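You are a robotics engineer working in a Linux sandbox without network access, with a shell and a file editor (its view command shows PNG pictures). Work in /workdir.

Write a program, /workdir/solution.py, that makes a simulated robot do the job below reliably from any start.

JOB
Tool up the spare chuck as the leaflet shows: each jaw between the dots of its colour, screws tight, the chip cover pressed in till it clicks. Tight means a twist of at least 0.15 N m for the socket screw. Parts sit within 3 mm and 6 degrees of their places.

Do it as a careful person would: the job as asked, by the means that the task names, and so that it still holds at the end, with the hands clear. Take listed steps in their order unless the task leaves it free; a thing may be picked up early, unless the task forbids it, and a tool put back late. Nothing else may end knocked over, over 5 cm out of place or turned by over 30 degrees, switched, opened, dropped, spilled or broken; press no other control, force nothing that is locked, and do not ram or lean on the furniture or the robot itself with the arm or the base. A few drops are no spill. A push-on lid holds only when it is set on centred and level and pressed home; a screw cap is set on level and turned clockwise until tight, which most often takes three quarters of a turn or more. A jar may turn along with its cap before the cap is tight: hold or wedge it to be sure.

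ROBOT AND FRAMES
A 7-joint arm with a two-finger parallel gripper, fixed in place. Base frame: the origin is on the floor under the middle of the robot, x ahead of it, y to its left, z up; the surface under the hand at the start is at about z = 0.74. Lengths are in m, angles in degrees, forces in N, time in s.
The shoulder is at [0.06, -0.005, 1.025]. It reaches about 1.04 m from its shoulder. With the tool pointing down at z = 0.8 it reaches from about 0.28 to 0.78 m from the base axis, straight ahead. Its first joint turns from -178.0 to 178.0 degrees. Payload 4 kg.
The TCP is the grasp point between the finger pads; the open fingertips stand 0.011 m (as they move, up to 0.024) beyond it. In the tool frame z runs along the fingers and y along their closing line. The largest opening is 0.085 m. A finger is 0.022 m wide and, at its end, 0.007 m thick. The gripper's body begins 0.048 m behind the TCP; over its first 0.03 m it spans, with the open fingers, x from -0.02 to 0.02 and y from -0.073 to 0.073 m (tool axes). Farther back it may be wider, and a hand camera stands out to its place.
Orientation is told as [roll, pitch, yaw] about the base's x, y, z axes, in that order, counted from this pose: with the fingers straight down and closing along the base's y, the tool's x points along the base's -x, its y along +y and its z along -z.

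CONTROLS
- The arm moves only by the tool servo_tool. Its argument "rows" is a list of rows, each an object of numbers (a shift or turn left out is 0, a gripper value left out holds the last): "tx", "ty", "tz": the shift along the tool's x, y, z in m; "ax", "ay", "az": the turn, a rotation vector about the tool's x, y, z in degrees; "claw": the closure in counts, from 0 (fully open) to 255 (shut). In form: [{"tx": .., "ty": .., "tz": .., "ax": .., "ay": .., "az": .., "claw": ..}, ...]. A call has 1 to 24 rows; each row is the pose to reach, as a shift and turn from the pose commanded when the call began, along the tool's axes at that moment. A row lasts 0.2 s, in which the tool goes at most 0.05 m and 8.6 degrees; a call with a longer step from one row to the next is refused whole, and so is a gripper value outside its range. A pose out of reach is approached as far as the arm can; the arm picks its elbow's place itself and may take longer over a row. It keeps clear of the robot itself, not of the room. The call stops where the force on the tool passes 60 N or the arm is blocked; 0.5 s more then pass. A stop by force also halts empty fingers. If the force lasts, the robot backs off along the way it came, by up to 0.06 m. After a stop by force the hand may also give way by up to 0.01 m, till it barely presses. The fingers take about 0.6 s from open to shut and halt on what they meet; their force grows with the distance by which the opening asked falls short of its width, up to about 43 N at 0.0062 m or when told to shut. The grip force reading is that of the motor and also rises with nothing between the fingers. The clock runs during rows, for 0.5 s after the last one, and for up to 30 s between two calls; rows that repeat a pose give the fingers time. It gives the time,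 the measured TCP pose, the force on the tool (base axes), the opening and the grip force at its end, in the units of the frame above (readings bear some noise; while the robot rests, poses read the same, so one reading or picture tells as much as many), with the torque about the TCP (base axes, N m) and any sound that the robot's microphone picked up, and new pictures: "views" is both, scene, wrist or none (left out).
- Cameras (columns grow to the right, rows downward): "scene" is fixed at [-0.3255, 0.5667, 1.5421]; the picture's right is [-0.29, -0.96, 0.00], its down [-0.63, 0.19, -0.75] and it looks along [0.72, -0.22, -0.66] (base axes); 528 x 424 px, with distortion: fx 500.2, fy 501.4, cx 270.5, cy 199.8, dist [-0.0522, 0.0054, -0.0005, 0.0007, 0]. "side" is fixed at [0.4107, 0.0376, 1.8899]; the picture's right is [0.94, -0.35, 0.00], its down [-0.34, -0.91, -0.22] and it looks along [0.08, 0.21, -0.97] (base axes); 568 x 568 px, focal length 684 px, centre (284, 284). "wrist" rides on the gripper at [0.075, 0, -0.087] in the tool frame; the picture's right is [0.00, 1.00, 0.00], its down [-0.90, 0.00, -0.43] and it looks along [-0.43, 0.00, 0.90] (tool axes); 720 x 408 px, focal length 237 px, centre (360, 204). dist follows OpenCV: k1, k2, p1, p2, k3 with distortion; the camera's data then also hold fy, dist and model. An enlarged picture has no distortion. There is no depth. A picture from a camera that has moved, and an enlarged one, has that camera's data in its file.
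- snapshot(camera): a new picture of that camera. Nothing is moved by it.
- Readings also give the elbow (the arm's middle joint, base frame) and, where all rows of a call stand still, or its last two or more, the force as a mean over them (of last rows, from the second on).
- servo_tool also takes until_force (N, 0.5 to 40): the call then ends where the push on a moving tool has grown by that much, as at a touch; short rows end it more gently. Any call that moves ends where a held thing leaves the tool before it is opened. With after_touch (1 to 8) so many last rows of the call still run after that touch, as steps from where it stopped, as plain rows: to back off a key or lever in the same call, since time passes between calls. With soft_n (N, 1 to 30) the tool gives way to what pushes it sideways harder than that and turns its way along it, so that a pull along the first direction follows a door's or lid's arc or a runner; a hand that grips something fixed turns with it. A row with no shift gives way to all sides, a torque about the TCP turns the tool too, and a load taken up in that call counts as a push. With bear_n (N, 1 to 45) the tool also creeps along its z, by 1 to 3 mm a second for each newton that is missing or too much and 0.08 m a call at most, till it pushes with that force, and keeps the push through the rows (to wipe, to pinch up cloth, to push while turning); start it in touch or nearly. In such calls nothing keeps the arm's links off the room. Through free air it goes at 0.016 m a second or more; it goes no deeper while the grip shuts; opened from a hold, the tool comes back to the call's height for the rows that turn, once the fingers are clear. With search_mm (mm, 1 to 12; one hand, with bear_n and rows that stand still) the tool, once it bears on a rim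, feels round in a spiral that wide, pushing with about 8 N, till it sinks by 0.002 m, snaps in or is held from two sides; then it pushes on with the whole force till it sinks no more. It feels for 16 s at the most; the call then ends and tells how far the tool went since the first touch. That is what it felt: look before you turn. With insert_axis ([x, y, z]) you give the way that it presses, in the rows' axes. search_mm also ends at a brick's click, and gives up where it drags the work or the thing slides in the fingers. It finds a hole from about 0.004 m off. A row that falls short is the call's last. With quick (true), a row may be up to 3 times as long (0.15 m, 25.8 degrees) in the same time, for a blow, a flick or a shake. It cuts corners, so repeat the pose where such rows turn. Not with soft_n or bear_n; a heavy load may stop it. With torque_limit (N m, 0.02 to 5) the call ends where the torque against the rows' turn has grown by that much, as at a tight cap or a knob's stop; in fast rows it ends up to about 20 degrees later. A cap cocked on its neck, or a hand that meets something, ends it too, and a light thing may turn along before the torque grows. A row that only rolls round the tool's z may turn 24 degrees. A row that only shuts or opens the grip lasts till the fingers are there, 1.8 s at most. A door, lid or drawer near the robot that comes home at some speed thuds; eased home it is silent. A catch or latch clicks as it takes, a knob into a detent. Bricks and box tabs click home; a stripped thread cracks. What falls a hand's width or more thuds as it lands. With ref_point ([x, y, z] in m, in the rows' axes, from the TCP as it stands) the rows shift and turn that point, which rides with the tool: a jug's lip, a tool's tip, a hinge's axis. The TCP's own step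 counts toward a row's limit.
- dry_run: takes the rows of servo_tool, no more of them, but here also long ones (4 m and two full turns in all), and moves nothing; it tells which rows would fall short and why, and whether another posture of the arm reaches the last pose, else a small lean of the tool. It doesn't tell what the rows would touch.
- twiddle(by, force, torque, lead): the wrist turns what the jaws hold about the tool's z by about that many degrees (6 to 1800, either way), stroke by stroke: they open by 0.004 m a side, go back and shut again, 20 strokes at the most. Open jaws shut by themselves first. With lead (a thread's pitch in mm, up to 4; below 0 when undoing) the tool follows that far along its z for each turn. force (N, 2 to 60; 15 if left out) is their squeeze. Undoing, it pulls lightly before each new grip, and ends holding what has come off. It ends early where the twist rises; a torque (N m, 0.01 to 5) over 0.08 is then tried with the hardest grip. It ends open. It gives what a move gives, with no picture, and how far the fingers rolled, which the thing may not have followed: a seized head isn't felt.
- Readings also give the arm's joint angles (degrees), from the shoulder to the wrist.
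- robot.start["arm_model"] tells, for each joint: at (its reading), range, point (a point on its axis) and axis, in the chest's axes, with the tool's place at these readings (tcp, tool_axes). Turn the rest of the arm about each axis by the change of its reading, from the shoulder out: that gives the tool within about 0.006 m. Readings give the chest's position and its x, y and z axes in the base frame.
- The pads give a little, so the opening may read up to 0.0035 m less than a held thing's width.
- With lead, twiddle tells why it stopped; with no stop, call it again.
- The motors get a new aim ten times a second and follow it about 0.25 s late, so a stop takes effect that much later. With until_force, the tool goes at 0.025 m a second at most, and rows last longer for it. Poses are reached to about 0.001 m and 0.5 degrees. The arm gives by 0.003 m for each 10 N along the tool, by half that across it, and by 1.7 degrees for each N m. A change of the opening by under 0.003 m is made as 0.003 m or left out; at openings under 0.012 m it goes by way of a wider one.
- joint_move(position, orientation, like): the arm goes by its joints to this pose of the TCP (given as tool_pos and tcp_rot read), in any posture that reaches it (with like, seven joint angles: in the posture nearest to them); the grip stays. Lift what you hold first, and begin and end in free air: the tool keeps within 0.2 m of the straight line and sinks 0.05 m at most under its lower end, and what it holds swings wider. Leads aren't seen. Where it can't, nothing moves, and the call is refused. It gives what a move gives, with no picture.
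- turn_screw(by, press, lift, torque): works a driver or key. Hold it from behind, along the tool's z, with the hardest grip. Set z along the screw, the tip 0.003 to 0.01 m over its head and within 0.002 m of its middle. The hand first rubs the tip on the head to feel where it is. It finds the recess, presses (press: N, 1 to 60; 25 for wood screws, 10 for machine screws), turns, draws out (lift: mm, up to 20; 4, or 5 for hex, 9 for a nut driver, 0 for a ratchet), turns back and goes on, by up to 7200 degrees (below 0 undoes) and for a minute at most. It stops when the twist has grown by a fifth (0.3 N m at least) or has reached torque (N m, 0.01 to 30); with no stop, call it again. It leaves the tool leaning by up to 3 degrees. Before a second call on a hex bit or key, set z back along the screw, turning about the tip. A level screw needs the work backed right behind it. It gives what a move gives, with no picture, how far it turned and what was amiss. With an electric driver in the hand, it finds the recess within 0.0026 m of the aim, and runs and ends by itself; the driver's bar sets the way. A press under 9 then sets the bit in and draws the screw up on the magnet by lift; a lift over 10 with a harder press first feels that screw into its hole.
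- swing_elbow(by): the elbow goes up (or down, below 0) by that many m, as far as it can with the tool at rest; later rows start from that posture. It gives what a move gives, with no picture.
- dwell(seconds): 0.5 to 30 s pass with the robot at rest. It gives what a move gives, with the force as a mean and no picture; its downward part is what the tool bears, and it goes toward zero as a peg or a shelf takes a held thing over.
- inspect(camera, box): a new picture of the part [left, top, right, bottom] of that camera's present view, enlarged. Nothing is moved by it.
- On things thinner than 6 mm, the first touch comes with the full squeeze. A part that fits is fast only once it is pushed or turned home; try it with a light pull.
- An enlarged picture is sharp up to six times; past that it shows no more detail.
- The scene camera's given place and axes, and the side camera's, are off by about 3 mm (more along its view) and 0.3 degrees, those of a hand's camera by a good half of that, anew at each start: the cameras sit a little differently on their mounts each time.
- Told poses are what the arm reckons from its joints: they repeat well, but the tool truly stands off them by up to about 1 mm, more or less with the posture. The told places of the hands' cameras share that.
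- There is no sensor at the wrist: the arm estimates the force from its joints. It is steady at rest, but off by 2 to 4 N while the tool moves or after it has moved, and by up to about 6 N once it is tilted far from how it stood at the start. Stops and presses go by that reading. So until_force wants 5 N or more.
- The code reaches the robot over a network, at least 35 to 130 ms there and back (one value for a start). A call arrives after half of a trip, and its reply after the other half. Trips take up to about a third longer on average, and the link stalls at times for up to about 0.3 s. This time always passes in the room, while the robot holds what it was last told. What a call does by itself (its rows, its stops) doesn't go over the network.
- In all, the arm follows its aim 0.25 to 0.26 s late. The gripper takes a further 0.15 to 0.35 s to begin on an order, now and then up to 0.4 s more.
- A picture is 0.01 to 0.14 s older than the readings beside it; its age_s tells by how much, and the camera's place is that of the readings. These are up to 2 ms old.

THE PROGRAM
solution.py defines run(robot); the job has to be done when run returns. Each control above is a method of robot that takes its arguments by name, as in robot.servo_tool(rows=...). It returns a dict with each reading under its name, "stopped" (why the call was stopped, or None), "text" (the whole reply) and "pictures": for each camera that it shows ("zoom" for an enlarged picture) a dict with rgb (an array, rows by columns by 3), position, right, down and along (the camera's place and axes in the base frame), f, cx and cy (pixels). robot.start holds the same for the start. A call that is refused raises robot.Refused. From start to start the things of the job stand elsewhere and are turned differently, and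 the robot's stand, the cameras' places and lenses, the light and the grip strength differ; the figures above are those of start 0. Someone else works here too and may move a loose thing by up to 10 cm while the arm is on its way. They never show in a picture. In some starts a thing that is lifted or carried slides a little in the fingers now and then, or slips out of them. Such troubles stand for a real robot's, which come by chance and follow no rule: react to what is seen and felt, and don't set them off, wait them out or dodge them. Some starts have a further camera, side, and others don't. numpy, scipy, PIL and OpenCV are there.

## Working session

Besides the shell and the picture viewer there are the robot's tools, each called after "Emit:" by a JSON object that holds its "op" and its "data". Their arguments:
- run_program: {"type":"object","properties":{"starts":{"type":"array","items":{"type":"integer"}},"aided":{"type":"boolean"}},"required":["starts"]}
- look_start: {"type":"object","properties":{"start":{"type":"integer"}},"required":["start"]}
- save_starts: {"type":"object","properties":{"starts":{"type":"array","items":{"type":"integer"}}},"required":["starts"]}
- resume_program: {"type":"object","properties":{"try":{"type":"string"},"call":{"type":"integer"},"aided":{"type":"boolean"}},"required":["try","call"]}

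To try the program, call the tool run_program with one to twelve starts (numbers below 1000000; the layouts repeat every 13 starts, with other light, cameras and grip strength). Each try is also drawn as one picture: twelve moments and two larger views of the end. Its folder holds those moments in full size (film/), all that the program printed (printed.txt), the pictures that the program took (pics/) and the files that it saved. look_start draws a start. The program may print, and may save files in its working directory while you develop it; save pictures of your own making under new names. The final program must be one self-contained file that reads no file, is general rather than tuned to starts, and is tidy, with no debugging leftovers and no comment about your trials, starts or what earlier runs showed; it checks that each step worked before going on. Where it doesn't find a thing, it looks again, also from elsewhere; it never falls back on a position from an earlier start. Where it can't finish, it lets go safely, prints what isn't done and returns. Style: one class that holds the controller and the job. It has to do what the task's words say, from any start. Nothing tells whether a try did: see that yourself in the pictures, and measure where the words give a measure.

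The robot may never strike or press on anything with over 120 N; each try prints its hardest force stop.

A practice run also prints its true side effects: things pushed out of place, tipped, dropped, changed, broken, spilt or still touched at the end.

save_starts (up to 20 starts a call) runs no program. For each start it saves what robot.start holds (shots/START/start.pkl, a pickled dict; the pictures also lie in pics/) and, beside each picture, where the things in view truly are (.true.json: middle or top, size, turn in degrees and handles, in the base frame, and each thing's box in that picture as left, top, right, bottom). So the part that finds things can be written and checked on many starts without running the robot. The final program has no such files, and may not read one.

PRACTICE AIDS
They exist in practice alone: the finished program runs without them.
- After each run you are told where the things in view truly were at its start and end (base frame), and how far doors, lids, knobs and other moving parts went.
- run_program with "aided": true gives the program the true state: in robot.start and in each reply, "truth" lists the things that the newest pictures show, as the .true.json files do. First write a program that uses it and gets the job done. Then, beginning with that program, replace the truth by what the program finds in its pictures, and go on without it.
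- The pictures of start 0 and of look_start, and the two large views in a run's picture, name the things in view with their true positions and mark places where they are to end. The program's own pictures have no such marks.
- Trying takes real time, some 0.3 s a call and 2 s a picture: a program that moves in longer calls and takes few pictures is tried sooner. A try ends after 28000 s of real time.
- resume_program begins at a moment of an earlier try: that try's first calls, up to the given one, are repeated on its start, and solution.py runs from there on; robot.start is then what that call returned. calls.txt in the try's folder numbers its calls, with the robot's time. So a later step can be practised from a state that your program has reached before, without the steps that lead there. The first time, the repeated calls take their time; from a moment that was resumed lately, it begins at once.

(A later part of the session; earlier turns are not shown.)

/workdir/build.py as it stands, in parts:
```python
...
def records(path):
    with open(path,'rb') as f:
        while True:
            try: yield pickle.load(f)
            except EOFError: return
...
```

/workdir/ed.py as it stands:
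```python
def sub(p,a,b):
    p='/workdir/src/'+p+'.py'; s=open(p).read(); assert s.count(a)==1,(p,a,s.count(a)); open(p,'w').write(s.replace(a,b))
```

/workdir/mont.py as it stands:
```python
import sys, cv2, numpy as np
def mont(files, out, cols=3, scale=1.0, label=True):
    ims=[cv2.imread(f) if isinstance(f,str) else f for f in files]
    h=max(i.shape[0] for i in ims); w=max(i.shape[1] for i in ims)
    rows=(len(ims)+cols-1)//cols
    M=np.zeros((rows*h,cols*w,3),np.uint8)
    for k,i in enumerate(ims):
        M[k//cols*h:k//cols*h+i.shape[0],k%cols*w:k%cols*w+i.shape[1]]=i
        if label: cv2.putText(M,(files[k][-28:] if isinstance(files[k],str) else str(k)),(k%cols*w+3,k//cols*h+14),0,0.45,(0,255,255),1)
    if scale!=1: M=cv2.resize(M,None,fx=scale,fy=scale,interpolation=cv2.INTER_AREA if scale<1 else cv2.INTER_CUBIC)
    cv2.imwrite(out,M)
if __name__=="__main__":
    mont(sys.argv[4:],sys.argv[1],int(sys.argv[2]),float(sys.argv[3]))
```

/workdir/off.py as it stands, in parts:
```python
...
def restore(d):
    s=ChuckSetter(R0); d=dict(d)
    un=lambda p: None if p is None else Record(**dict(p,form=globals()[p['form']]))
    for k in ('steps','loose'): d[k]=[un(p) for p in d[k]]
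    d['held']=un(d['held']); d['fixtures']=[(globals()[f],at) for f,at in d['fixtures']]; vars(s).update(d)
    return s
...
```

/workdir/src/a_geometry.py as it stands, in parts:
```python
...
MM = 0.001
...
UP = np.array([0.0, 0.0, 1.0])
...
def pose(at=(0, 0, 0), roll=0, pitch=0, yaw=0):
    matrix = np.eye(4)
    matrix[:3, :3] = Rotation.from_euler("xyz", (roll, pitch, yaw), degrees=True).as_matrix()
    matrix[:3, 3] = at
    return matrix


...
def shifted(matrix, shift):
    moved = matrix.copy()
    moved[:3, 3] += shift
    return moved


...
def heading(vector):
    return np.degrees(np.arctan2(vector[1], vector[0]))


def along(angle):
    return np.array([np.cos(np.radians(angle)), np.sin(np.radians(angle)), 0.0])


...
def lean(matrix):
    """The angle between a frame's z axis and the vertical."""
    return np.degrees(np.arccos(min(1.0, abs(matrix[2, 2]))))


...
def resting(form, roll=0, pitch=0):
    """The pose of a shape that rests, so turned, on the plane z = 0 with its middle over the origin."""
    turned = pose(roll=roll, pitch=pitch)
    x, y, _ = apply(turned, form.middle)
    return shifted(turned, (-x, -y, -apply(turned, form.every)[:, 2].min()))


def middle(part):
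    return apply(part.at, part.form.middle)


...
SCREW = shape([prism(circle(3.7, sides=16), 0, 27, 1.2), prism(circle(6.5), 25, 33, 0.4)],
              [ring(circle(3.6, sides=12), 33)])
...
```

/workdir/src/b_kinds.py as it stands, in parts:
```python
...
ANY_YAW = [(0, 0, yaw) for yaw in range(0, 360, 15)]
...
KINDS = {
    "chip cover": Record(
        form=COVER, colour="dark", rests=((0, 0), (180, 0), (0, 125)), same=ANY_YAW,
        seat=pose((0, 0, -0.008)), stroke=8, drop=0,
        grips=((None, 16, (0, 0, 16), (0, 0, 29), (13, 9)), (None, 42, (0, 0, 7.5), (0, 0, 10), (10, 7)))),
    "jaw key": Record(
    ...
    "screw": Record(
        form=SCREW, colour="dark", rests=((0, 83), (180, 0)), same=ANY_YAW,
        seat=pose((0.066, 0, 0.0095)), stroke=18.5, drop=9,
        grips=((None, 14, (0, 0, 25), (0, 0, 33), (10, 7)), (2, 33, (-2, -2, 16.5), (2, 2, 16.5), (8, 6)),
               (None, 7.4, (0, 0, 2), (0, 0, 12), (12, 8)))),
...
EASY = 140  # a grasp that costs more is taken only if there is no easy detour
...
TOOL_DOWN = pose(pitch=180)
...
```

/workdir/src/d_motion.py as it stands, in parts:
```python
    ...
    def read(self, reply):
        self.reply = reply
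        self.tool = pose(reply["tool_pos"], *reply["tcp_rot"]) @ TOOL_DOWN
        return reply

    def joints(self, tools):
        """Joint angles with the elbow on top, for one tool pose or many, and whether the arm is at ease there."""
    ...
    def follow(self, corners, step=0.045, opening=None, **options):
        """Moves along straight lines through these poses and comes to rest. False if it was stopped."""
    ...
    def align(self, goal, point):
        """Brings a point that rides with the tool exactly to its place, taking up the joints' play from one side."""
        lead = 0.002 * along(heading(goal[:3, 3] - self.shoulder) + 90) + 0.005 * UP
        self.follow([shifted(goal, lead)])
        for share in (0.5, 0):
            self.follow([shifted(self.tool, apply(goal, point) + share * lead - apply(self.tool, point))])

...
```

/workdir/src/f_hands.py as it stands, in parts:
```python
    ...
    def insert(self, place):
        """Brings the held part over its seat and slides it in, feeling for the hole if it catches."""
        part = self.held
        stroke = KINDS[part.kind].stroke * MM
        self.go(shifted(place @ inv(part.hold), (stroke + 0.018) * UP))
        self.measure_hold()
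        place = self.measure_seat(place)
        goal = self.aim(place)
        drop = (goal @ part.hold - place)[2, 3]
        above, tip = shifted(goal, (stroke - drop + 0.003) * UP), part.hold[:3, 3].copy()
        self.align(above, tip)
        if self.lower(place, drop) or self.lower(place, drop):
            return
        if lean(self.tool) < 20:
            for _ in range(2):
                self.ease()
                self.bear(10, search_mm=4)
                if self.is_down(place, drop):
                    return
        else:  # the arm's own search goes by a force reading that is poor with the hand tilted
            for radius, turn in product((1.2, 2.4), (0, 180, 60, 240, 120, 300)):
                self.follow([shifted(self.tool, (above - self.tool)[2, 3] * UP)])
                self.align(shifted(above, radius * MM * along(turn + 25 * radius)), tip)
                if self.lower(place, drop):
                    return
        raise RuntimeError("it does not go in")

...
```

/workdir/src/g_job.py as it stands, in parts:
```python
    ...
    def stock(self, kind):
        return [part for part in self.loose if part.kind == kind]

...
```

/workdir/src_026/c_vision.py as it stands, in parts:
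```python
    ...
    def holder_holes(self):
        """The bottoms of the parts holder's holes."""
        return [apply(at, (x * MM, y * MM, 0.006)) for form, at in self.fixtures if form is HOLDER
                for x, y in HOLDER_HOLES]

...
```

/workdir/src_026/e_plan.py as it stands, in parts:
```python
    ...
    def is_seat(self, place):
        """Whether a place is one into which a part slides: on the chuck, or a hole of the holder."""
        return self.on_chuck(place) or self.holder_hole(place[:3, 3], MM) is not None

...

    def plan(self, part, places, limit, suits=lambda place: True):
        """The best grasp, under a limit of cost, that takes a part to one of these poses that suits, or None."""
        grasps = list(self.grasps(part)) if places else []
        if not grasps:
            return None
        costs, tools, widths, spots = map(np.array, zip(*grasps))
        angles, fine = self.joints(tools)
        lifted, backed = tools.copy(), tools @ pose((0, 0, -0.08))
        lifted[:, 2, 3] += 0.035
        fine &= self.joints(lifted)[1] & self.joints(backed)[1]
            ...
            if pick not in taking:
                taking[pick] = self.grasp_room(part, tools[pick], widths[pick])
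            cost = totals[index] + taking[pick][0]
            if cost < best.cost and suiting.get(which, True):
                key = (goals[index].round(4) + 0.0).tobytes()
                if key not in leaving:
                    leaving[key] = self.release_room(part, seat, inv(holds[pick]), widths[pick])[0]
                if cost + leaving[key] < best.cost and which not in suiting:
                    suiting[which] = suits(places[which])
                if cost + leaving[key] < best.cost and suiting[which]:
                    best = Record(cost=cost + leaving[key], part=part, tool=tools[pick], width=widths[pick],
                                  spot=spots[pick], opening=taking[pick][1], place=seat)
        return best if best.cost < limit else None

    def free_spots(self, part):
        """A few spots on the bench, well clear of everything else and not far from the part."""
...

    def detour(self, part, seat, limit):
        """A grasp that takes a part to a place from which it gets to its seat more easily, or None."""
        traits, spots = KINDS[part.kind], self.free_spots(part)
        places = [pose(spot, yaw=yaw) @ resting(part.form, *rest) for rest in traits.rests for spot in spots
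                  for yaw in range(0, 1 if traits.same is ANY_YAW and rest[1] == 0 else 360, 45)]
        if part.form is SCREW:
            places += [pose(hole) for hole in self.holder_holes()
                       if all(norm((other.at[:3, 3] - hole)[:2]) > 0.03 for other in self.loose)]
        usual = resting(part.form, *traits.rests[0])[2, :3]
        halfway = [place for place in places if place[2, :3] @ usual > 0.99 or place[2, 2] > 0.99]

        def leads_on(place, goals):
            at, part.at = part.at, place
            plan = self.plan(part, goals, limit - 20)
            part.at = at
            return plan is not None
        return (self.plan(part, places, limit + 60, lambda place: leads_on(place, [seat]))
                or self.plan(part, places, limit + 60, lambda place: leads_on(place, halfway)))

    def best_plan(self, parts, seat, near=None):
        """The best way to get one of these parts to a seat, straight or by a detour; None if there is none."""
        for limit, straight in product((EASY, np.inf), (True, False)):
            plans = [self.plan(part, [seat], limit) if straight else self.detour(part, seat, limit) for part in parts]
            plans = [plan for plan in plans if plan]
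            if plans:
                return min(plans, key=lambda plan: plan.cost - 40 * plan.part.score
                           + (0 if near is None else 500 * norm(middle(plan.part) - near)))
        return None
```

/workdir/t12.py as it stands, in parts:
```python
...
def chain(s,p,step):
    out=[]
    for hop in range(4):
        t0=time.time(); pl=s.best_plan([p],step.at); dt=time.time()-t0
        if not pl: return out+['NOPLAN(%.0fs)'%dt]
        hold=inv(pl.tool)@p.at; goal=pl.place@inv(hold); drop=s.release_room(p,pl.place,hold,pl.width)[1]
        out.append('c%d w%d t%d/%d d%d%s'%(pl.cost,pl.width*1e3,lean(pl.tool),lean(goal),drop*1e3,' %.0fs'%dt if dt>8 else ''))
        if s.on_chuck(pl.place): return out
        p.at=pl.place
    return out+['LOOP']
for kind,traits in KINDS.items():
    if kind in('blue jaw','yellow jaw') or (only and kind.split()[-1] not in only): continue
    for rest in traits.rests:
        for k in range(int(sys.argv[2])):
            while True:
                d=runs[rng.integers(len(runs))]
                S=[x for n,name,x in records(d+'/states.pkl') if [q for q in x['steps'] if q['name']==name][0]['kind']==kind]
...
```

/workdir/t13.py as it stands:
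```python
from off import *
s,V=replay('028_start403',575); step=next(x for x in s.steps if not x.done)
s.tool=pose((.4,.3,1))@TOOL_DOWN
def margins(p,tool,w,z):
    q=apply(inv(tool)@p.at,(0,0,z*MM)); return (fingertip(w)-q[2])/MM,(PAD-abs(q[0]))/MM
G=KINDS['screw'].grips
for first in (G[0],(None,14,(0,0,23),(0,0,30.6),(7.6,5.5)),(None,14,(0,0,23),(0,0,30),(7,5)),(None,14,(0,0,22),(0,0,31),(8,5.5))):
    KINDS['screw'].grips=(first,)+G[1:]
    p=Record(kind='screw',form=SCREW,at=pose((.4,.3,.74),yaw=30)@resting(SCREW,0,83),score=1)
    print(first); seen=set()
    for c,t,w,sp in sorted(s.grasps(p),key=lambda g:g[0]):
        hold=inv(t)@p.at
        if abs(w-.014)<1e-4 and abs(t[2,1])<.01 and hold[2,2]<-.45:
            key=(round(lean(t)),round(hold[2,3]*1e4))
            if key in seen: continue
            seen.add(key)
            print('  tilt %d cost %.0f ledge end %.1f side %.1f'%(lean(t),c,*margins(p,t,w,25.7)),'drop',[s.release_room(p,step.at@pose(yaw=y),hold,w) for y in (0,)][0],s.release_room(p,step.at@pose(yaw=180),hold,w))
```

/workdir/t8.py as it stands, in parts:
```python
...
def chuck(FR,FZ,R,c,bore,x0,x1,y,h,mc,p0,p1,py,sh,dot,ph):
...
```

```bash
cd /workdir && cp -r src src_028 && cat > e5.py <<'EOF'
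from ed import sub
sub('b_kinds', '''form=SCREW, colour="dark", rests=((0, 83), (180, 0)), same=ANY_YAW,''', '''form=SCREW, colour="dark", rests=((0, 83), (180, 0), (0, 0)), same=ANY_YAW,''')
sub('b_kinds', '''grips=((None, 14, (0, 0, 25), (0, 0, 33), (10, 7)),''', '''grips=((None, 14, (0, 0, 23), (0, 0, 30), (7, 5)),''')
sub('f_hands', '''            for radius, turn in product((1.2, 2.4), (0, 180, 60, 240, 120, 300)):
                self.follow([shifted(self.tool, (above - self.tool)[2, 3] * UP)])
                self.align(shifted(above, radius * MM * along(turn + 25 * radius)), tip)
''', '''            for turn in (0, 180, 90, 270):
                self.follow([shifted(self.tool, (above - self.tool)[2, 3] * UP)])
                self.align(shifted(above, 1.5 * MM * along(heading(above[:3, 0]) + turn)), tip)
''')
sub('e_plan', '''    def plan(self, part, places, limit, suits=lambda place: True):
        """The best grasp, under a limit of cost, that takes a part to one of these poses that suits, or None."""''',
'''    def plan(self, part, places, limit, suits=lambda index: True):
        """The best grasp, under a limit of cost, that takes a part to one of these poses that suits, or None."""''')
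sub('e_plan', 'suiting[which] = suits(places[which])', 'suiting[which] = suits(which)')
s=open('src/e_plan.py').read()
a=s.index('    def detour('); b=s.index('    def best_plan(')
s=s[:a]+'''    def layings(self, part, tips):
        """Poses in which to let a part go, leaning by these angles, each with the pose in which it then rests."""
        traits = KINDS[part.kind]
        rests = traits.rests[:1] if part.form is SCREW else traits.rests  # a screw does not stand safely
        pairs = [[pose(spot, yaw=yaw) @ resting(part.form, roll, pitch + extra) for extra in (tip, 0)]
                 for (roll, pitch), tip, spot in product(rests, tips, self.free_spots(part))
                 for yaw in range(0, 1 if traits.same is ANY_YAW and pitch == tip == 0 else 360, 45)]
        if part.form is SCREW:
            pairs += [[pose(hole)] * 2 for hole in self.holder_holes()
                      if all(norm((other.at[:3, 3] - hole)[:2]) > 0.03 for other in self.loose)]
        return pairs

    def detour(self, part, seat, limit, tips):
        """A grasp that takes a part to a place from which it gets to its seat more easily, or None."""
        pairs = self.layings(part, tips)
        places, usual = [place for place, _ in pairs], resting(part.form, *KINDS[part.kind].rests[0])[2, :3]
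        halfway = [place for place, rest in pairs if rest[2, :3] @ usual > 0.99 or rest[2, 2] > 0.99]

        def leads_on(index, goals):
            at, part.at = part.at, pairs[index][1]
            plan = self.plan(part, goals, limit - 20)
            part.at = at
            return plan is not None
        return (self.plan(part, places, limit + 60, lambda index: leads_on(index, [seat]))
                or self.plan(part, places, limit + 60, lambda index: leads_on(index, halfway)))

'''+s[b:]
s=s.replace('''        for limit, straight in product((EASY, np.inf), (True, False)):
            plans = [self.plan(part, [seat], limit) if straight else self.detour(part, seat, limit) for part in parts]
''','''        for limit, tips in ((EASY, ()), (EASY, (0,)), (np.inf, ()), (np.inf, (0,)), (np.inf, (0, 35, -35))):
            plans = [self.detour(part, seat, limit, tips) if tips else self.plan(part, [seat], limit) for part in parts]
''')
open('src/e_plan.py','w').write(s)
s=open('t12.py').read()
s=s.replace("        p.at=pl.place\n","""        p.at=pl.place
        if not s.is_seat(pl.place):
            for a,b in s.layings(p,(0,35,-35)):
                if abs(a[2,:3]@pl.place[2,:3])>.9999 and a[2,:3]@pl.place[2,:3]>0 or (KINDS[p.kind].same is ANY_YAW and abs(a[2,2]-pl.place[2,2])<1e-4):
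                    if KINDS[p.kind].same is ANY_YAW and abs(a[2,2]-b[2,2])>.01:
                        out[-1]+=' tip'; p.at=pose(np.r_[middle(p)[:2],s.bench],yaw=heading(pl.place[:3,2]))@resting(p.form,0,np.degrees(np.arccos(b[2,2].clip(-1,1))))
                    break
""")
open('t12.py','w').write(s)
EOF
python3 e5.py && (timeout 550 python3 t12.py 1 4 cover > o1.txt 2>&1 & timeout 550 python3 t12.py 1 6 screw > o2.txt 2>&1; wait; cat o1.txt o2.txt)
```

```text
chip cover (0, 0) 405 r 0.190 R 0.54 ['c0 w16 t0/0 d0']
chip cover (0, 0) 405 r 0.134 R 0.61 ['c0 w16 t0/0 d0']
chip cover (0, 0) 410 r 0.260 R 0.71 ['c10 w16 t7/7 d0']
chip cover (0, 0) 401 r 0.127 R 0.64 ['c7 w16 t0/0 d0']
chip cover (180, 0) 403 r 0.146 R 0.44 ['c20 w42 t13/5 d0 52s tip', 'c85 w42 t42/47 d0 34s tip', 'c0 w16 t0/0 d0']
chip cover (180, 0) 410 r 0.114 R 0.52 ['c27 w42 t21/1 d0 54s tip', 'c79 w42 t42/47 d0 41s tip', 'c1 w16 t0/0 d0']
chip cover (180, 0) 402 r 0.222 R 0.55 ['c23 w42 t22/1 d0 41s tip', 'c148 w42 t42/47 d6 39s tip', 'c2 w16 t0/0 d0']
chip cover (180, 0) 406 r 0.135 R 0.45 ['c22 w42 t22/2 d0 48s tip', 'c161 w42 t45/50 d3 31s tip', 'c0 w16 t0/0 d0']
chip cover (0, 125) 409 r 0.268 R 0.55 ['c174 w42 t37/60 d6 30s tip', 'c2 w16 t0/0 d0']
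chip cover (0, 125) 402 r 0.136 R 0.64 ['c165 w42 t45/50 d6 50s tip', 'c2 w16 t0/0 d0']
chip cover (0, 125) 403 r 0.184 R 0.72 ['c65 w42 t24/12 d0 26s', 'c134 w42 t54/40 d3 34s tip', 'c0 w16 t0/0 d0']
screw (0, 83) 405 r 0.190 R 0.54 ['c12 w14 t0/0 d0', 'c133 w14 t31/51 d6']
screw (0, 83) 402 r 0.127 R 0.71 ['c30 w33 t0/0 d0', 'c138 w14 t31/51 d6']
screw (0, 83) 409 r 0.193 R 0.63 ['c176 w14 t31/51 d3 9s', 'c2 w14 t0/0 d0']
screw (0, 83) 401 r 0.116 R 0.54 ['c39 w33 t0/0 d0 9s', 'c13 w14 t0/0 d0 8s', 'c13 w14 t0/0 d0', 'c13 w14 t0/0 d0', 'LOOP']
screw (0, 83) 405 r 0.260 R 0.73 ['c110 w14 t31/50 d3', 'c4 w14 t0/0 d0']
screw (0, 83) 401 r 0.139 R 0.49 ['c34 w33 t0/0 d0 9s', 'c15 w14 t0/0 d0 10s', 'c15 w14 t0/0 d0 9s', 'c15 w14 t0/0 d0 10s', 'LOOP']
screw (180, 0) 410 r 0.166 R 0.77 ['c46 w7 t62/0 d0 19s tip', 'c118 w14 t31/50 d3', 'c8 w14 t0/0 d0']
screw (180, 0) 403 r 0.129 R 0.51 ['c50 w7 t52/9 d0 tip', 'c137 w14 t21/60 d3 8s', 'c3 w14 t0/0 d0']
screw (180, 0) 408 r 0.146 R 0.45 ['c55 w7 t52/9 d0 tip', 'c134 w14 t31/51 d6']
screw (180, 0) 404 r 0.130 R 0.63 ['c74 w7 t13/47 d0 tip', 'c117 w14 t31/51 d3 11s', 'c11 w14 t6/6 d0']
screw (180, 0) 408 r 0.249 R 0.57 ['c55 w7 t62/0 d0 21s tip', 'c118 w14 t31/50 d3 9s', 'c17 w14 t6/6 d0']
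screw (180, 0) 406 r 0.117 R 0.69 ['c102 w7 t0/61 d0 8s tip', 'c134 w14 t31/51 d6']
screw (0, 0) 407 r 0.141 R 0.48 ['c15 w14 t0/0 d0']
screw (0, 0) 404 r 0.120 R 0.49 ['c5 w14 t0/0 d0']
screw (0, 0) 409 r 0.144 R 0.50 ['c3 w14 t0/0 d0']
screw (0, 0) 410 r 0.137 R 0.52 ['c3 w14 t0/0 d0']
screw (0, 0) 407 r 0.272 R 0.59 ['c1 w14 t0/0 d0']
screw (0, 0) 408 r 0.131 R 0.70 ['c5 w14 t0/0 d0']
```

```bash
cd /workdir && cat ls1.py; python3 ls1.py 026 028 2>&1 | cut -c1-170 | tail -48; python3 t13.py | head -40
```

```text
import sys,glob,re,numpy as np
for d in sorted(sum((glob.glob(f'/workdir/runs/{a}*') for a in sys.argv[1:]),[])):
    L=open(d+'/out.txt').read().split('\n')
    T={int(l.split()[0]):l for l in open(d+'/trace.txt')}
    for i,l in enumerate(L):
        m=re.search(r'> grip plan\(screw@\[([^\]]*)\]/l(\d+).*tilt (\d+).*tool <\[([^\]]*)\]',l)
        if m and int(m.group(2))>60 and int(m.group(3))>20:
            n=int(l.split()[0]); c=T.get(n+5,'')
            if "'rows': 1}" not in c: continue
            z=float(re.search(r't [\d.]+ \[([^\]]*)\]',c).group(1).split()[2]); op=float(re.search(r' op ([\d.]+)',c).group(1)); g=float(re.search(r' g ([\d.]+)',c).group(1))
            rest=[]
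            for k in L[i+1:]:
                if '< let_go' in k or 'FAIL' in k: break
                rest.append(k)
            looks=len({k.split()[0] for k in rest if 'measure_hold' in k}); sh=[float(re.search(r'share ([\d.]+)',k).group(1)) for k in rest if 'measure_hold' in k][:3]
            p=np.array(m.group(1).split(),float); t=np.array(m.group(4).split(),float)
            print(d[-12:].replace('_start',':'),n,'tilt',m.group(3),'back %.1f z %.1f'%(np.linalg.norm((t-p)[:2])*1e3,(t[2]-.74)*1e3),'dz %.1f op %.1f g%.0f'%((z-t[2])*1e3,op*1e3,g),'looks',looks,max(sh+[0]),'FAIL' if 'FAIL' in k else '')
026:300 873 tilt 32 back 21.1 z 27.4 dz -0.1 op 13.3 g28 looks 1 0.5 
026:301 1141 tilt 32 back 21.1 z 28.1 dz -0.3 op 13.3 g31 looks 1 0.48 
026:302 385 tilt 42 back 25.3 z 27.8 dz 0.7 op 0.0 g25 looks 0 0 FAIL
026:302 403 tilt 42 back 25.2 z 27.8 dz 0.2 op 11.7 g32 looks 1 0.43 
026:304 519 tilt 22 back 20.7 z 27.1 dz 0.2 op 13.2 g42 looks 1 0.36 
026:305 1487 tilt 32 back 21.1 z 26.7 dz 0.0 op 13.3 g25 looks 0 0 FAIL
026:305 1544 tilt 42 back 25.2 z 25.7 dz 0.1 op 12.7 g25 looks 1 0.56 
026:306 349 tilt 42 back 25.2 z 26.8 dz -0.3 op 12.5 g34 looks 1 0.62 
026:307 507 tilt 22 back 20.7 z 27.8 dz -0.4 op 13.2 g28 looks 1 0.34 
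026:309 736 tilt 42 back 25.2 z 26.4 dz 0.3 op 11.3 g27 looks 1 0.48 
026:310 358 tilt 42 back 25.2 z 25.3 dz 0.1 op 13.2 g32 looks 1 0.58 
026:311 602 tilt 32 back 21.0 z 27.1 dz -0.5 op 12.8 g27 looks 1 0.45 
028:400 392 tilt 42 back 25.2 z 26.6 dz 0.1 op 12.2 g32 looks 1 0.62 
028:401 420 tilt 42 back 25.1 z 26.7 dz 0.4 op 13.3 g33 looks 1 0.42 
028:402 371 tilt 32 back 21.1 z 27.3 dz -0.2 op 12.7 g44 looks 1 0.45 
028:403 330 tilt 42 back 25.2 z 26.6 dz -0.4 op 13.3 g27 looks 1 0.53 
028:403 577 tilt 42 back 25.2 z 26.6 dz 0.7 op 11.7 g27 looks 10 0.55 
028:403 681 tilt 42 back 25.2 z 26.6 dz 0.6 op 11.7 g26 looks 10 0.47 
028:404 382 tilt 32 back 21.1 z 27.4 dz -0.3 op 13.3 g30 looks 1 0.41 
028:405 323 tilt 32 back 21.1 z 27.5 dz 0.2 op 13.2 g37 looks 1 0.31 
028:406 437 tilt 42 back 25.3 z 26.5 dz -0.5 op 13.2 g33 looks 1 0.39 
028:408 485 tilt 22 back 20.8 z 27.8 dz 0.2 op 13.3 g27 looks 1 0.28 
028:409 369 tilt 32 back 21.0 z 27.5 dz -0.1 op 13.2 g45 looks 1 0.4 
028:410 560 tilt 42 back 25.2 z 26.5 dz 0.4 op 11.7 g30 looks 1 0.53 
(None, 14, (0, 0, 23), (0, 0, 30), (7, 5))
  tilt 21 cost 31 ledge end 2.4 side 8.2 drop (inf, 0) (np.float64(40.604183608921666), 0.009000000000000001)
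  tilt 31 cost 41 ledge end 1.2 side 8.1 drop (inf, 0) (np.float64(31.163709738940124), 0.006)
  tilt 21 cost 43 ledge end 3.8 side 4.7 drop (inf, 0) (inf, 0)
  tilt 31 cost 48 ledge end 3.4 side 4.6 drop (inf, 0) (inf, 0)
  tilt 42 cost 54 ledge end 3.1 side 4.5 drop (inf, 0) (np.float64(40.81669523974327), 0.009000000000000001)
  tilt 52 cost 58 ledge end 3.0 side 4.4 drop (inf, 0) (np.float64(31.53175671220042), 0.006)
  tilt 62 cost 61 ledge end 3.0 side 4.3 drop (inf, 0) (np.float64(18.688132634229838), 0.003)
(None, 14, (0, 0, 23), (0, 0, 30.6), (7.6, 5.5))
  tilt 21 cost 34 ledge end 2.3 side 8.5 drop (inf, 0) (np.float64(39.81702587249598), 0.009000000000000001)
  tilt 31 cost 39 ledge end 1.0 side 8.4 drop (inf, 0) (np.float64(30.464278373628872), 0.006)
  tilt 21 cost 43 ledge end 3.7 side 5.0 drop (inf, 0) (inf, 0)
  tilt 21 cost 47 ledge end 1.2 side 8.5 drop (inf, 0) (np.float64(39.469778402886625), 0.009000000000000001)
  tilt 31 cost 48 ledge end 3.2 side 4.9 drop (inf, 0) (inf, 0)
  tilt 21 cost 52 ledge end 5.1 side 1.5 drop (inf, 0) (inf, 0)
  tilt 42 cost 54 ledge end 2.9 side 4.7 drop (inf, 0) (np.float64(40.285048857042284), 0.009000000000000001)
  tilt 52 cost 58 ledge end 2.8 side 4.6 drop (inf, 0) (np.float64(30.938459905382675), 0.006)
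  tilt 62 cost 59 ledge end 3.0 side 4.4 drop (inf, 0) (np.float64(18.807687866534618), 0.003)
(None, 14, (0, 0, 23), (0, 0, 30), (7, 5))
  tilt 21 cost 31 ledge end 2.4 side 8.2 drop (inf, 0) (np.float64(40.604183608921666), 0.009000000000000001)
  tilt 31 cost 41 ledge end 1.2 side 8.1 drop (inf, 0) (np.float64(31.163709738940124), 0.006)
  tilt 21 cost 43 ledge end 3.8 side 4.7 drop (inf, 0) (inf, 0)
  tilt 31 cost 48 ledge end 3.4 side 4.6 drop (inf, 0) (inf, 0)
  tilt 42 cost 54 ledge end 3.1 side 4.5 drop (inf, 0) (np.float64(40.81669523974327), 0.009000000000000001)
  tilt 52 cost 58 ledge end 3.0 side 4.4 drop (inf, 0) (np.float64(31.53175671220042), 0.006)
  tilt 62 cost 61 ledge end 3.0 side 4.3 drop (inf, 0) (np.float64(18.688132634229838), 0.003)
(None, 14, (0, 0, 22), (0, 0, 31), (8, 5.5))
  tilt 21 cost 33 ledge end 2.4 side 8.2 drop (inf, 0) (np.float64(40.604183608921666), 0.009000000000000001)
  tilt 31 cost 40 ledge end 1.2 side 8.1 drop (inf, 0) (np.float64(31.163709738940124), 0.006)
  tilt 21 cost 43 ledge end 3.8 side 4.7 drop (inf, 0) (inf, 0)
  tilt 42 cost 45 ledge end -0.1 side 8.0 drop (inf, 0) (np.float64(20.94722521862629), 0.003)
  tilt 31 cost 48 ledge end 3.4 side 4.6 drop (inf, 0) (inf, 0)
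  tilt 42 cost 54 ledge end 3.1 side 4.5 drop (inf, 0) (np.float64(40.816695239743765), 0.009000000000000001)
  tilt 52 cost 58 ledge end 3.0 side 4.4 drop (inf, 0) (np.float64(31.531756712200753), 0.006)
  tilt 62 cost 61 ledge end 3.1 side 4.3 drop (inf, 0) (np.float64(18.887391354737694), 0.003)
```

```bash
cd /workdir && cat > e5.py <<'EOF'
from ed import sub
sub('b_kinds','EASY = 140','EASY = 155')
sub('e_plan','''        places, usual = [place for place, _ in pairs], resting(part.form, *KINDS[part.kind].rests[0])[2, :3]
        halfway = [place for place, rest in pairs if rest[2, :3] @ usual > 0.99 or rest[2, 2] > 0.99]
''','''        places, usual = [place for place, _ in pairs], resting(part.form, *KINDS[part.kind].rests[0])[2, 2]
        halfway = [place for place, rest in pairs if abs(rest[2, 2] - usual) < 0.1 <= abs(part.at[2, 2] - usual)]
''')
sub('e_plan','''        return (self.plan(part, places, limit + 60, lambda index: leads_on(index, [seat]))
                or self.plan(part, places, limit + 60, lambda index: leads_on(index, halfway)))
''','''        for goals in filter(None, ([seat], halfway)):
            if plan := self.plan(part, places, limit + 60, lambda index: leads_on(index, goals)):
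                return plan
        return None
''')
EOF
python3 e5.py && (timeout 570 python3 t12.py 2 8 screw key > o1.txt 2>&1 & timeout 570 python3 t12.py 2 6 post jaw > o2.txt 2>&1; wait; cat o1.txt o2.txt | awk '{ if ($0 ~ /NOPLAN|LOOP|tip/ || gsub(/c[0-9]+ w/,"&")>2) print; else n++ } END {print n, "fine"}')
```

```text
jaw key (0, 0) 408 r 0.118 R 0.71 ['NOPLAN(8s)']
jaw key (90, 0) 408 r 0.115 R 0.70 ['NOPLAN(8s)']
jaw key (90, 0) 406 r 0.115 R 0.68 ['c58 w16 t6/7 d0', 'c78 w12 t42/47 d0', 'c8 w20 t0/0 d0']
jaw key (0, 90) 409 r 0.129 R 0.43 ['NOPLAN(12s)']
jaw key (0, 90) 405 r 0.150 R 0.67 ['c9 w20 t6/6 d0', 'c109 w20 t31/57 d3', 'c10 w20 t0/0 d0']
jaw key (0, 90) 410 r 0.114 R 0.70 ['c38 w16 t0/0 d0', 'c91 w16 t42/47 d0', 'c120 w12 t42/47 d0']
jaw key (0, 90) 401 r 0.285 R 0.67 ['c57 w16 t0/0 d0', 'c85 w20 t42/47 d0', 'c9 w20 t0/0 d0']
jaw key (0, 90) 404 r 0.139 R 0.62 ['NOPLAN(11s)']
screw (0, 83) 406 r 0.251 R 0.67 ['NOPLAN(56s)']
screw (0, 83) 402 r 0.114 R 0.55 ['NOPLAN(33s)']
screw (180, 0) 407 r 0.268 R 0.45 ['c50 w7 t52/9 d0 tip', 'c136 w14 t31/51 d6']
screw (180, 0) 402 r 0.122 R 0.50 ['c50 w7 t52/10 d0 tip', 'c162 w14 t31/51 d3 12s', 'c13 w14 t6/6 d0']
screw (180, 0) 409 r 0.142 R 0.63 ['c74 w7 t31/30 d0 tip', 'c136 w14 t62/20 d3']
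screw (180, 0) 401 r 0.116 R 0.52 ['c52 w7 t52/9 d0 21s tip', 'NOPLAN(59s)']
screw (180, 0) 408 r 0.236 R 0.49 ['c52 w7 t52/9 d0 tip', 'c13 w14 t0/0 d0', 'c134 w14 t31/51 d6']
screw (180, 0) 401 r 0.117 R 0.58 ['c52 w7 t52/9 d0 19s tip', 'NOPLAN(54s)']
screw (180, 0) 401 r 0.147 R 0.43 ['c54 w7 t62/0 d0 21s tip', 'c117 w14 t31/51 d3 11s', 'c5 w14 t0/0 d0']
screw (180, 0) 401 r 0.127 R 0.53 ['c52 w7 t52/10 d0 22s tip', 'NOPLAN(61s)']
red jaw (-90, 0) 410 r 0.147 R 0.65 ['c21 w24 t0/0 d0', 'c110 w54 t42/47 d3', 'c4 w30 t0/0 d0']
red jaw (-90, 0) 400 r 0.139 R 0.76 ['c57 w54 t13/13 d0', 'c78 w24 t52/37 d0', 'c8 w30 t0/0 d0']
red jaw (-90, 0) 410 r 0.213 R 0.48 ['c48 w18 t0/0 d0', 'c86 w24 t52/37 d0', 'c7 w30 t0/0 d0']
red jaw (0, 90) 400 r 0.119 R 0.52 ['NOPLAN(23s)']
red jaw (180, 0) 407 r 0.128 R 0.62 ['c30 w54 t0/3 d0 35s', 'c101 w30 t62/32 d3 8s', 'c112 w30 t62/28 d0']
red jaw (180, 0) 410 r 0.126 R 0.70 ['c163 w30 t0/54 d3 40s', 'c21 w30 t31/2 d0', 'c64 w30 t52/37 d0']
stop post (0, 90) 408 r 0.138 R 0.73 ['NOPLAN(13s)']
stop post (180, 0) 409 r 0.287 R 0.78 ['NOPLAN(7s)']
76 fine
```

```bash
cd /workdir && cat > t14.py <<'EOF'
# for each layout and screw seat: cheapest cost straight / via holder from the free spots, and for the real lying screws
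from off import *
import glob
runs=sorted(glob.glob('runs/026*'))+['runs/028_start403']
for d in runs[int(sys.argv[1])::2]:
    for n,name,x in {name:(n,name,x) for n,name,x in reversed(list(records(d+'/states.pkl')))}.values():
        if not name.startswith('screw'): continue
        s=restore(x); step=next(q for q in s.steps if not q.done); s.failed=[]
        s.tool=pose(s.chuck[:3,3]+.2*UP)@TOOL_DOWN; s.reply=dict(s.reply); s.reply['joint angles']=s.joints(s.tool)[0][0]
        def cost(p):
            out=[]
            for places in ([step.at],[pose(h) for h in s.holder_holes() if all(norm((o.at[:3,3]-h)[:2])>.03 for o in s.loose)]):
                pl=s.plan(p,places,np.inf); out.append('%d/t%d'%(pl.cost,lean(pl.tool)) if pl else '-')
            return '|'.join(out)
        real=[('L ' if lean(p.at)>45 else 'U ')+cost(p) for p in s.stock('screw')]
        s.loose=[q for q in s.loose if q.kind!='screw']
        p=Record(kind='screw',form=SCREW,at=pose(s.chuck[:3,3]),score=1.5,astray=False)
        best=[]
        for spot in s.free_spots(p)[:1]:
            for yaw in range(0,360,90):
                p.at=pose(spot,yaw=yaw)@resting(SCREW,0,83); best.append(cost(p))
        print(d[-3:],name[6:],real,'spot',best,'holder R %.2f'%norm(np.mean(s.holder_holes(),0)[:2]-s.shoulder[:2]),flush=True)
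EOF
(timeout 570 python3 t14.py 0 > o1.txt 2>&1 & timeout 570 python3 t14.py 1 > o2.txt 2>&1; wait; cat o1.txt o2.txt | tr -d "'")
```

```text
300 (blue) [L 132/t31|114/t31] spot [-|-, 128/t62|104/t62, -|-, 151/t31|132/t21] holder R 0.65
300 (yellow) [U 2/t0|0/t0, L 134/t31|114/t31] spot [-|-, 121/t62|104/t62, -|-, 154/t31|132/t21] holder R 0.65
300 (red) [L -|125/t31, U 0/t0|0/t0, U 0/t0|0/t0] spot [-|-, 126/t62|104/t62, -|-, -|132/t21] holder R 0.65
302 (blue) [L 134/t31|117/t31] spot [174/t21|153/t21, 157/t21|134/t21, 134/t31|112/t31, 134/t31|117/t31] holder R 0.59
302 (yellow) [U 2/t0|0/t0, L 136/t31|117/t31] spot [177/t21|153/t21, 155/t21|134/t21, 129/t31|112/t31, 138/t31|117/t31] holder R 0.59
302 (red) [U 5/t0|0/t0, U 5/t0|0/t0, L -|117/t31] spot [-|153/t21, -|134/t21, -|112/t31, -|117/t31] holder R 0.59
304 (blue) [L 158/t21|136/t21] spot [135/t31|117/t31, 205/t31|185/t31, -|-, 135/t31|117/t31] holder R 0.66
304 (yellow) [U 2/t0|0/t0, L 159/t21|137/t21] spot [135/t31|117/t31, 202/t31|185/t31, -|-, 137/t31|117/t31] holder R 0.66
304 (red) [U 5/t0|0/t0, L -|137/t21, U 5/t0|0/t0] spot [-|117/t31, -|185/t31, -|-, -|117/t31] holder R 0.66
306 (blue) [L -|-] spot [-|-, 135/t31|115/t31, -|-, 135/t31|117/t31] holder R 0.65
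306 (yellow) [U 2/t0|0/t0, L -|-] spot [-|-, 132/t31|115/t31, -|-, 137/t31|117/t31] holder R 0.65
306 (red) [U 7/t0|0/t0, U 7/t0|0/t0, L -|-] spot [-|-, -|115/t31, -|-, -|117/t31] holder R 0.65
308 (blue) [U 0/t0|0/t0] spot [191/t31|174/t31, 135/t31|115/t31, 135/t31|116/t31, 135/t31|117/t31] holder R 0.65
308 (yellow) [U 2/t0|0/t0, U 2/t0|0/t0] spot [195/t31|174/t31, 132/t31|115/t31, 133/t31|116/t31, 135/t31|117/t31] holder R 0.65
308 (red) [U 5/t0|0/t0, U 5/t0|0/t0, U 5/t0|0/t0] spot [-|174/t31, -|115/t31, -|116/t31, -|117/t31] holder R 0.65
310 (blue) [L 134/t32|117/t32] spot [212/t21|216/t21, 134/t31|115/t31, 134/t31|116/t31, -|-] holder R 0.59
310 (yellow) [L 137/t32|117/t32, U 2/t0|0/t0] spot [215/t21|216/t21, 132/t31|115/t31, 133/t31|116/t31, -|-] holder R 0.59
310 (red) [U 5/t0|0/t0, L -|117/t32, U 5/t0|0/t0] spot [-|216/t21, -|115/t31, -|116/t31, -|-] holder R 0.59
403 (blue) [L -|-] spot [212/t21|215/t21, 134/t31|116/t31, 134/t31|115/t31, -|-] holder R 0.56
403 (yellow) [L -|-, L 135/t31|117/t31] spot [214/t21|215/t21, 133/t31|116/t31, 132/t31|115/t31, -|-] holder R 0.56
403 (red) [U 5/t0|0/t0, L -|-, L -|117/t31] spot [-|215/t21, -|116/t31, -|115/t31, -|-] holder R 0.56
301 (yellow) [L 136/t31|117/t31] spot [181/t31|162/t31, 133/t31|117/t31, 153/t21|131/t21, -|-] holder R 0.43
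301 (blue) [U 0/t0|0/t0, L 133/t31|117/t31] spot [179/t31|162/t31, 133/t31|117/t31, 157/t21|131/t21, -|-] holder R 0.43
301 (red) [L -|117/t31, U 5/t0|0/t0, U 5/t0|0/t0] spot [-|162/t31, -|117/t31, -|131/t21, -|-] holder R 0.43
303 (blue) [U 4/t0|0/t0] spot [135/t31|118/t31, 127/t62|104/t62, -|-, 133/t31|115/t31] holder R 0.56
303 (yellow) [U 2/t0|0/t0, U 2/t0|0/t0] spot [135/t31|118/t31, 121/t62|104/t62, -|-, 135/t31|115/t31] holder R 0.56
303 (red) [U 0/t0|0/t0, U 0/t0|0/t0, U 0/t0|0/t0] spot [-|118/t31, 125/t62|104/t62, -|-, 163/t52|115/t31] holder R 0.56
305 (blue) [L 137/t31|119/t31] spot [159/t21|136/t21, 127/t62|104/t62, -|-, 196/t31|178/t31] holder R 0.60
305 (yellow) [U 2/t0|0/t0, L 137/t31|119/t31] spot [158/t21|136/t21, 121/t62|104/t62, -|-, 198/t31|178/t31] holder R 0.60
305 (red) [U 0/t0|0/t0, U 0/t0|0/t0, L -|119/t31] spot [-|136/t21, 125/t62|104/t62, -|-, -|178/t31] holder R 0.60
307 (blue) [L 160/t22|136/t22] spot [168/t21|146/t21, 128/t62|104/t62, -|-, 136/t31|118/t31] holder R 0.70
307 (yellow) [U 14/t7|9/t7, L 157/t22|136/t22] spot [167/t21|146/t21, 121/t62|104/t62, -|-, 138/t31|118/t31] holder R 0.70
307 (red) [L -|143/t22, U 11/t0|0/t0, U 18/t6|9/t7] spot [-|146/t21, -|104/t62, -|-, -|118/t31] holder R 0.70
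309 (blue) [L 227/t21|225/t21] spot [-|-, 135/t31|115/t31, -|-, 135/t31|117/t31] holder R 0.71
309 (yellow) [U 14/t7|8/t7, L 224/t21|225/t21] spot [-|-, 132/t31|115/t31, -|-, 137/t31|117/t31] holder R 0.71
309 (red) [L -|226/t21, U 9/t0|0/t0, U 16/t6|8/t7] spot [-|-, -|115/t31, -|-, -|117/t31] holder R 0.71
311 (blue) [L -|-] spot [136/t31|117/t31, 136/t31|115/t31, 136/t31|114/t31, 136/t31|117/t31] holder R 0.66
311 (yellow) [U 2/t0|0/t0, L -|-] spot [137/t31|117/t31, 132/t31|115/t31, 131/t31|114/t31, 138/t31|117/t31] holder R 0.66
311 (red) [L -|-, U 5/t0|0/t0, U 5/t0|0/t0] spot [-|117/t31, -|115/t31, -|114/t31, -|117/t31] holder R 0.66
```

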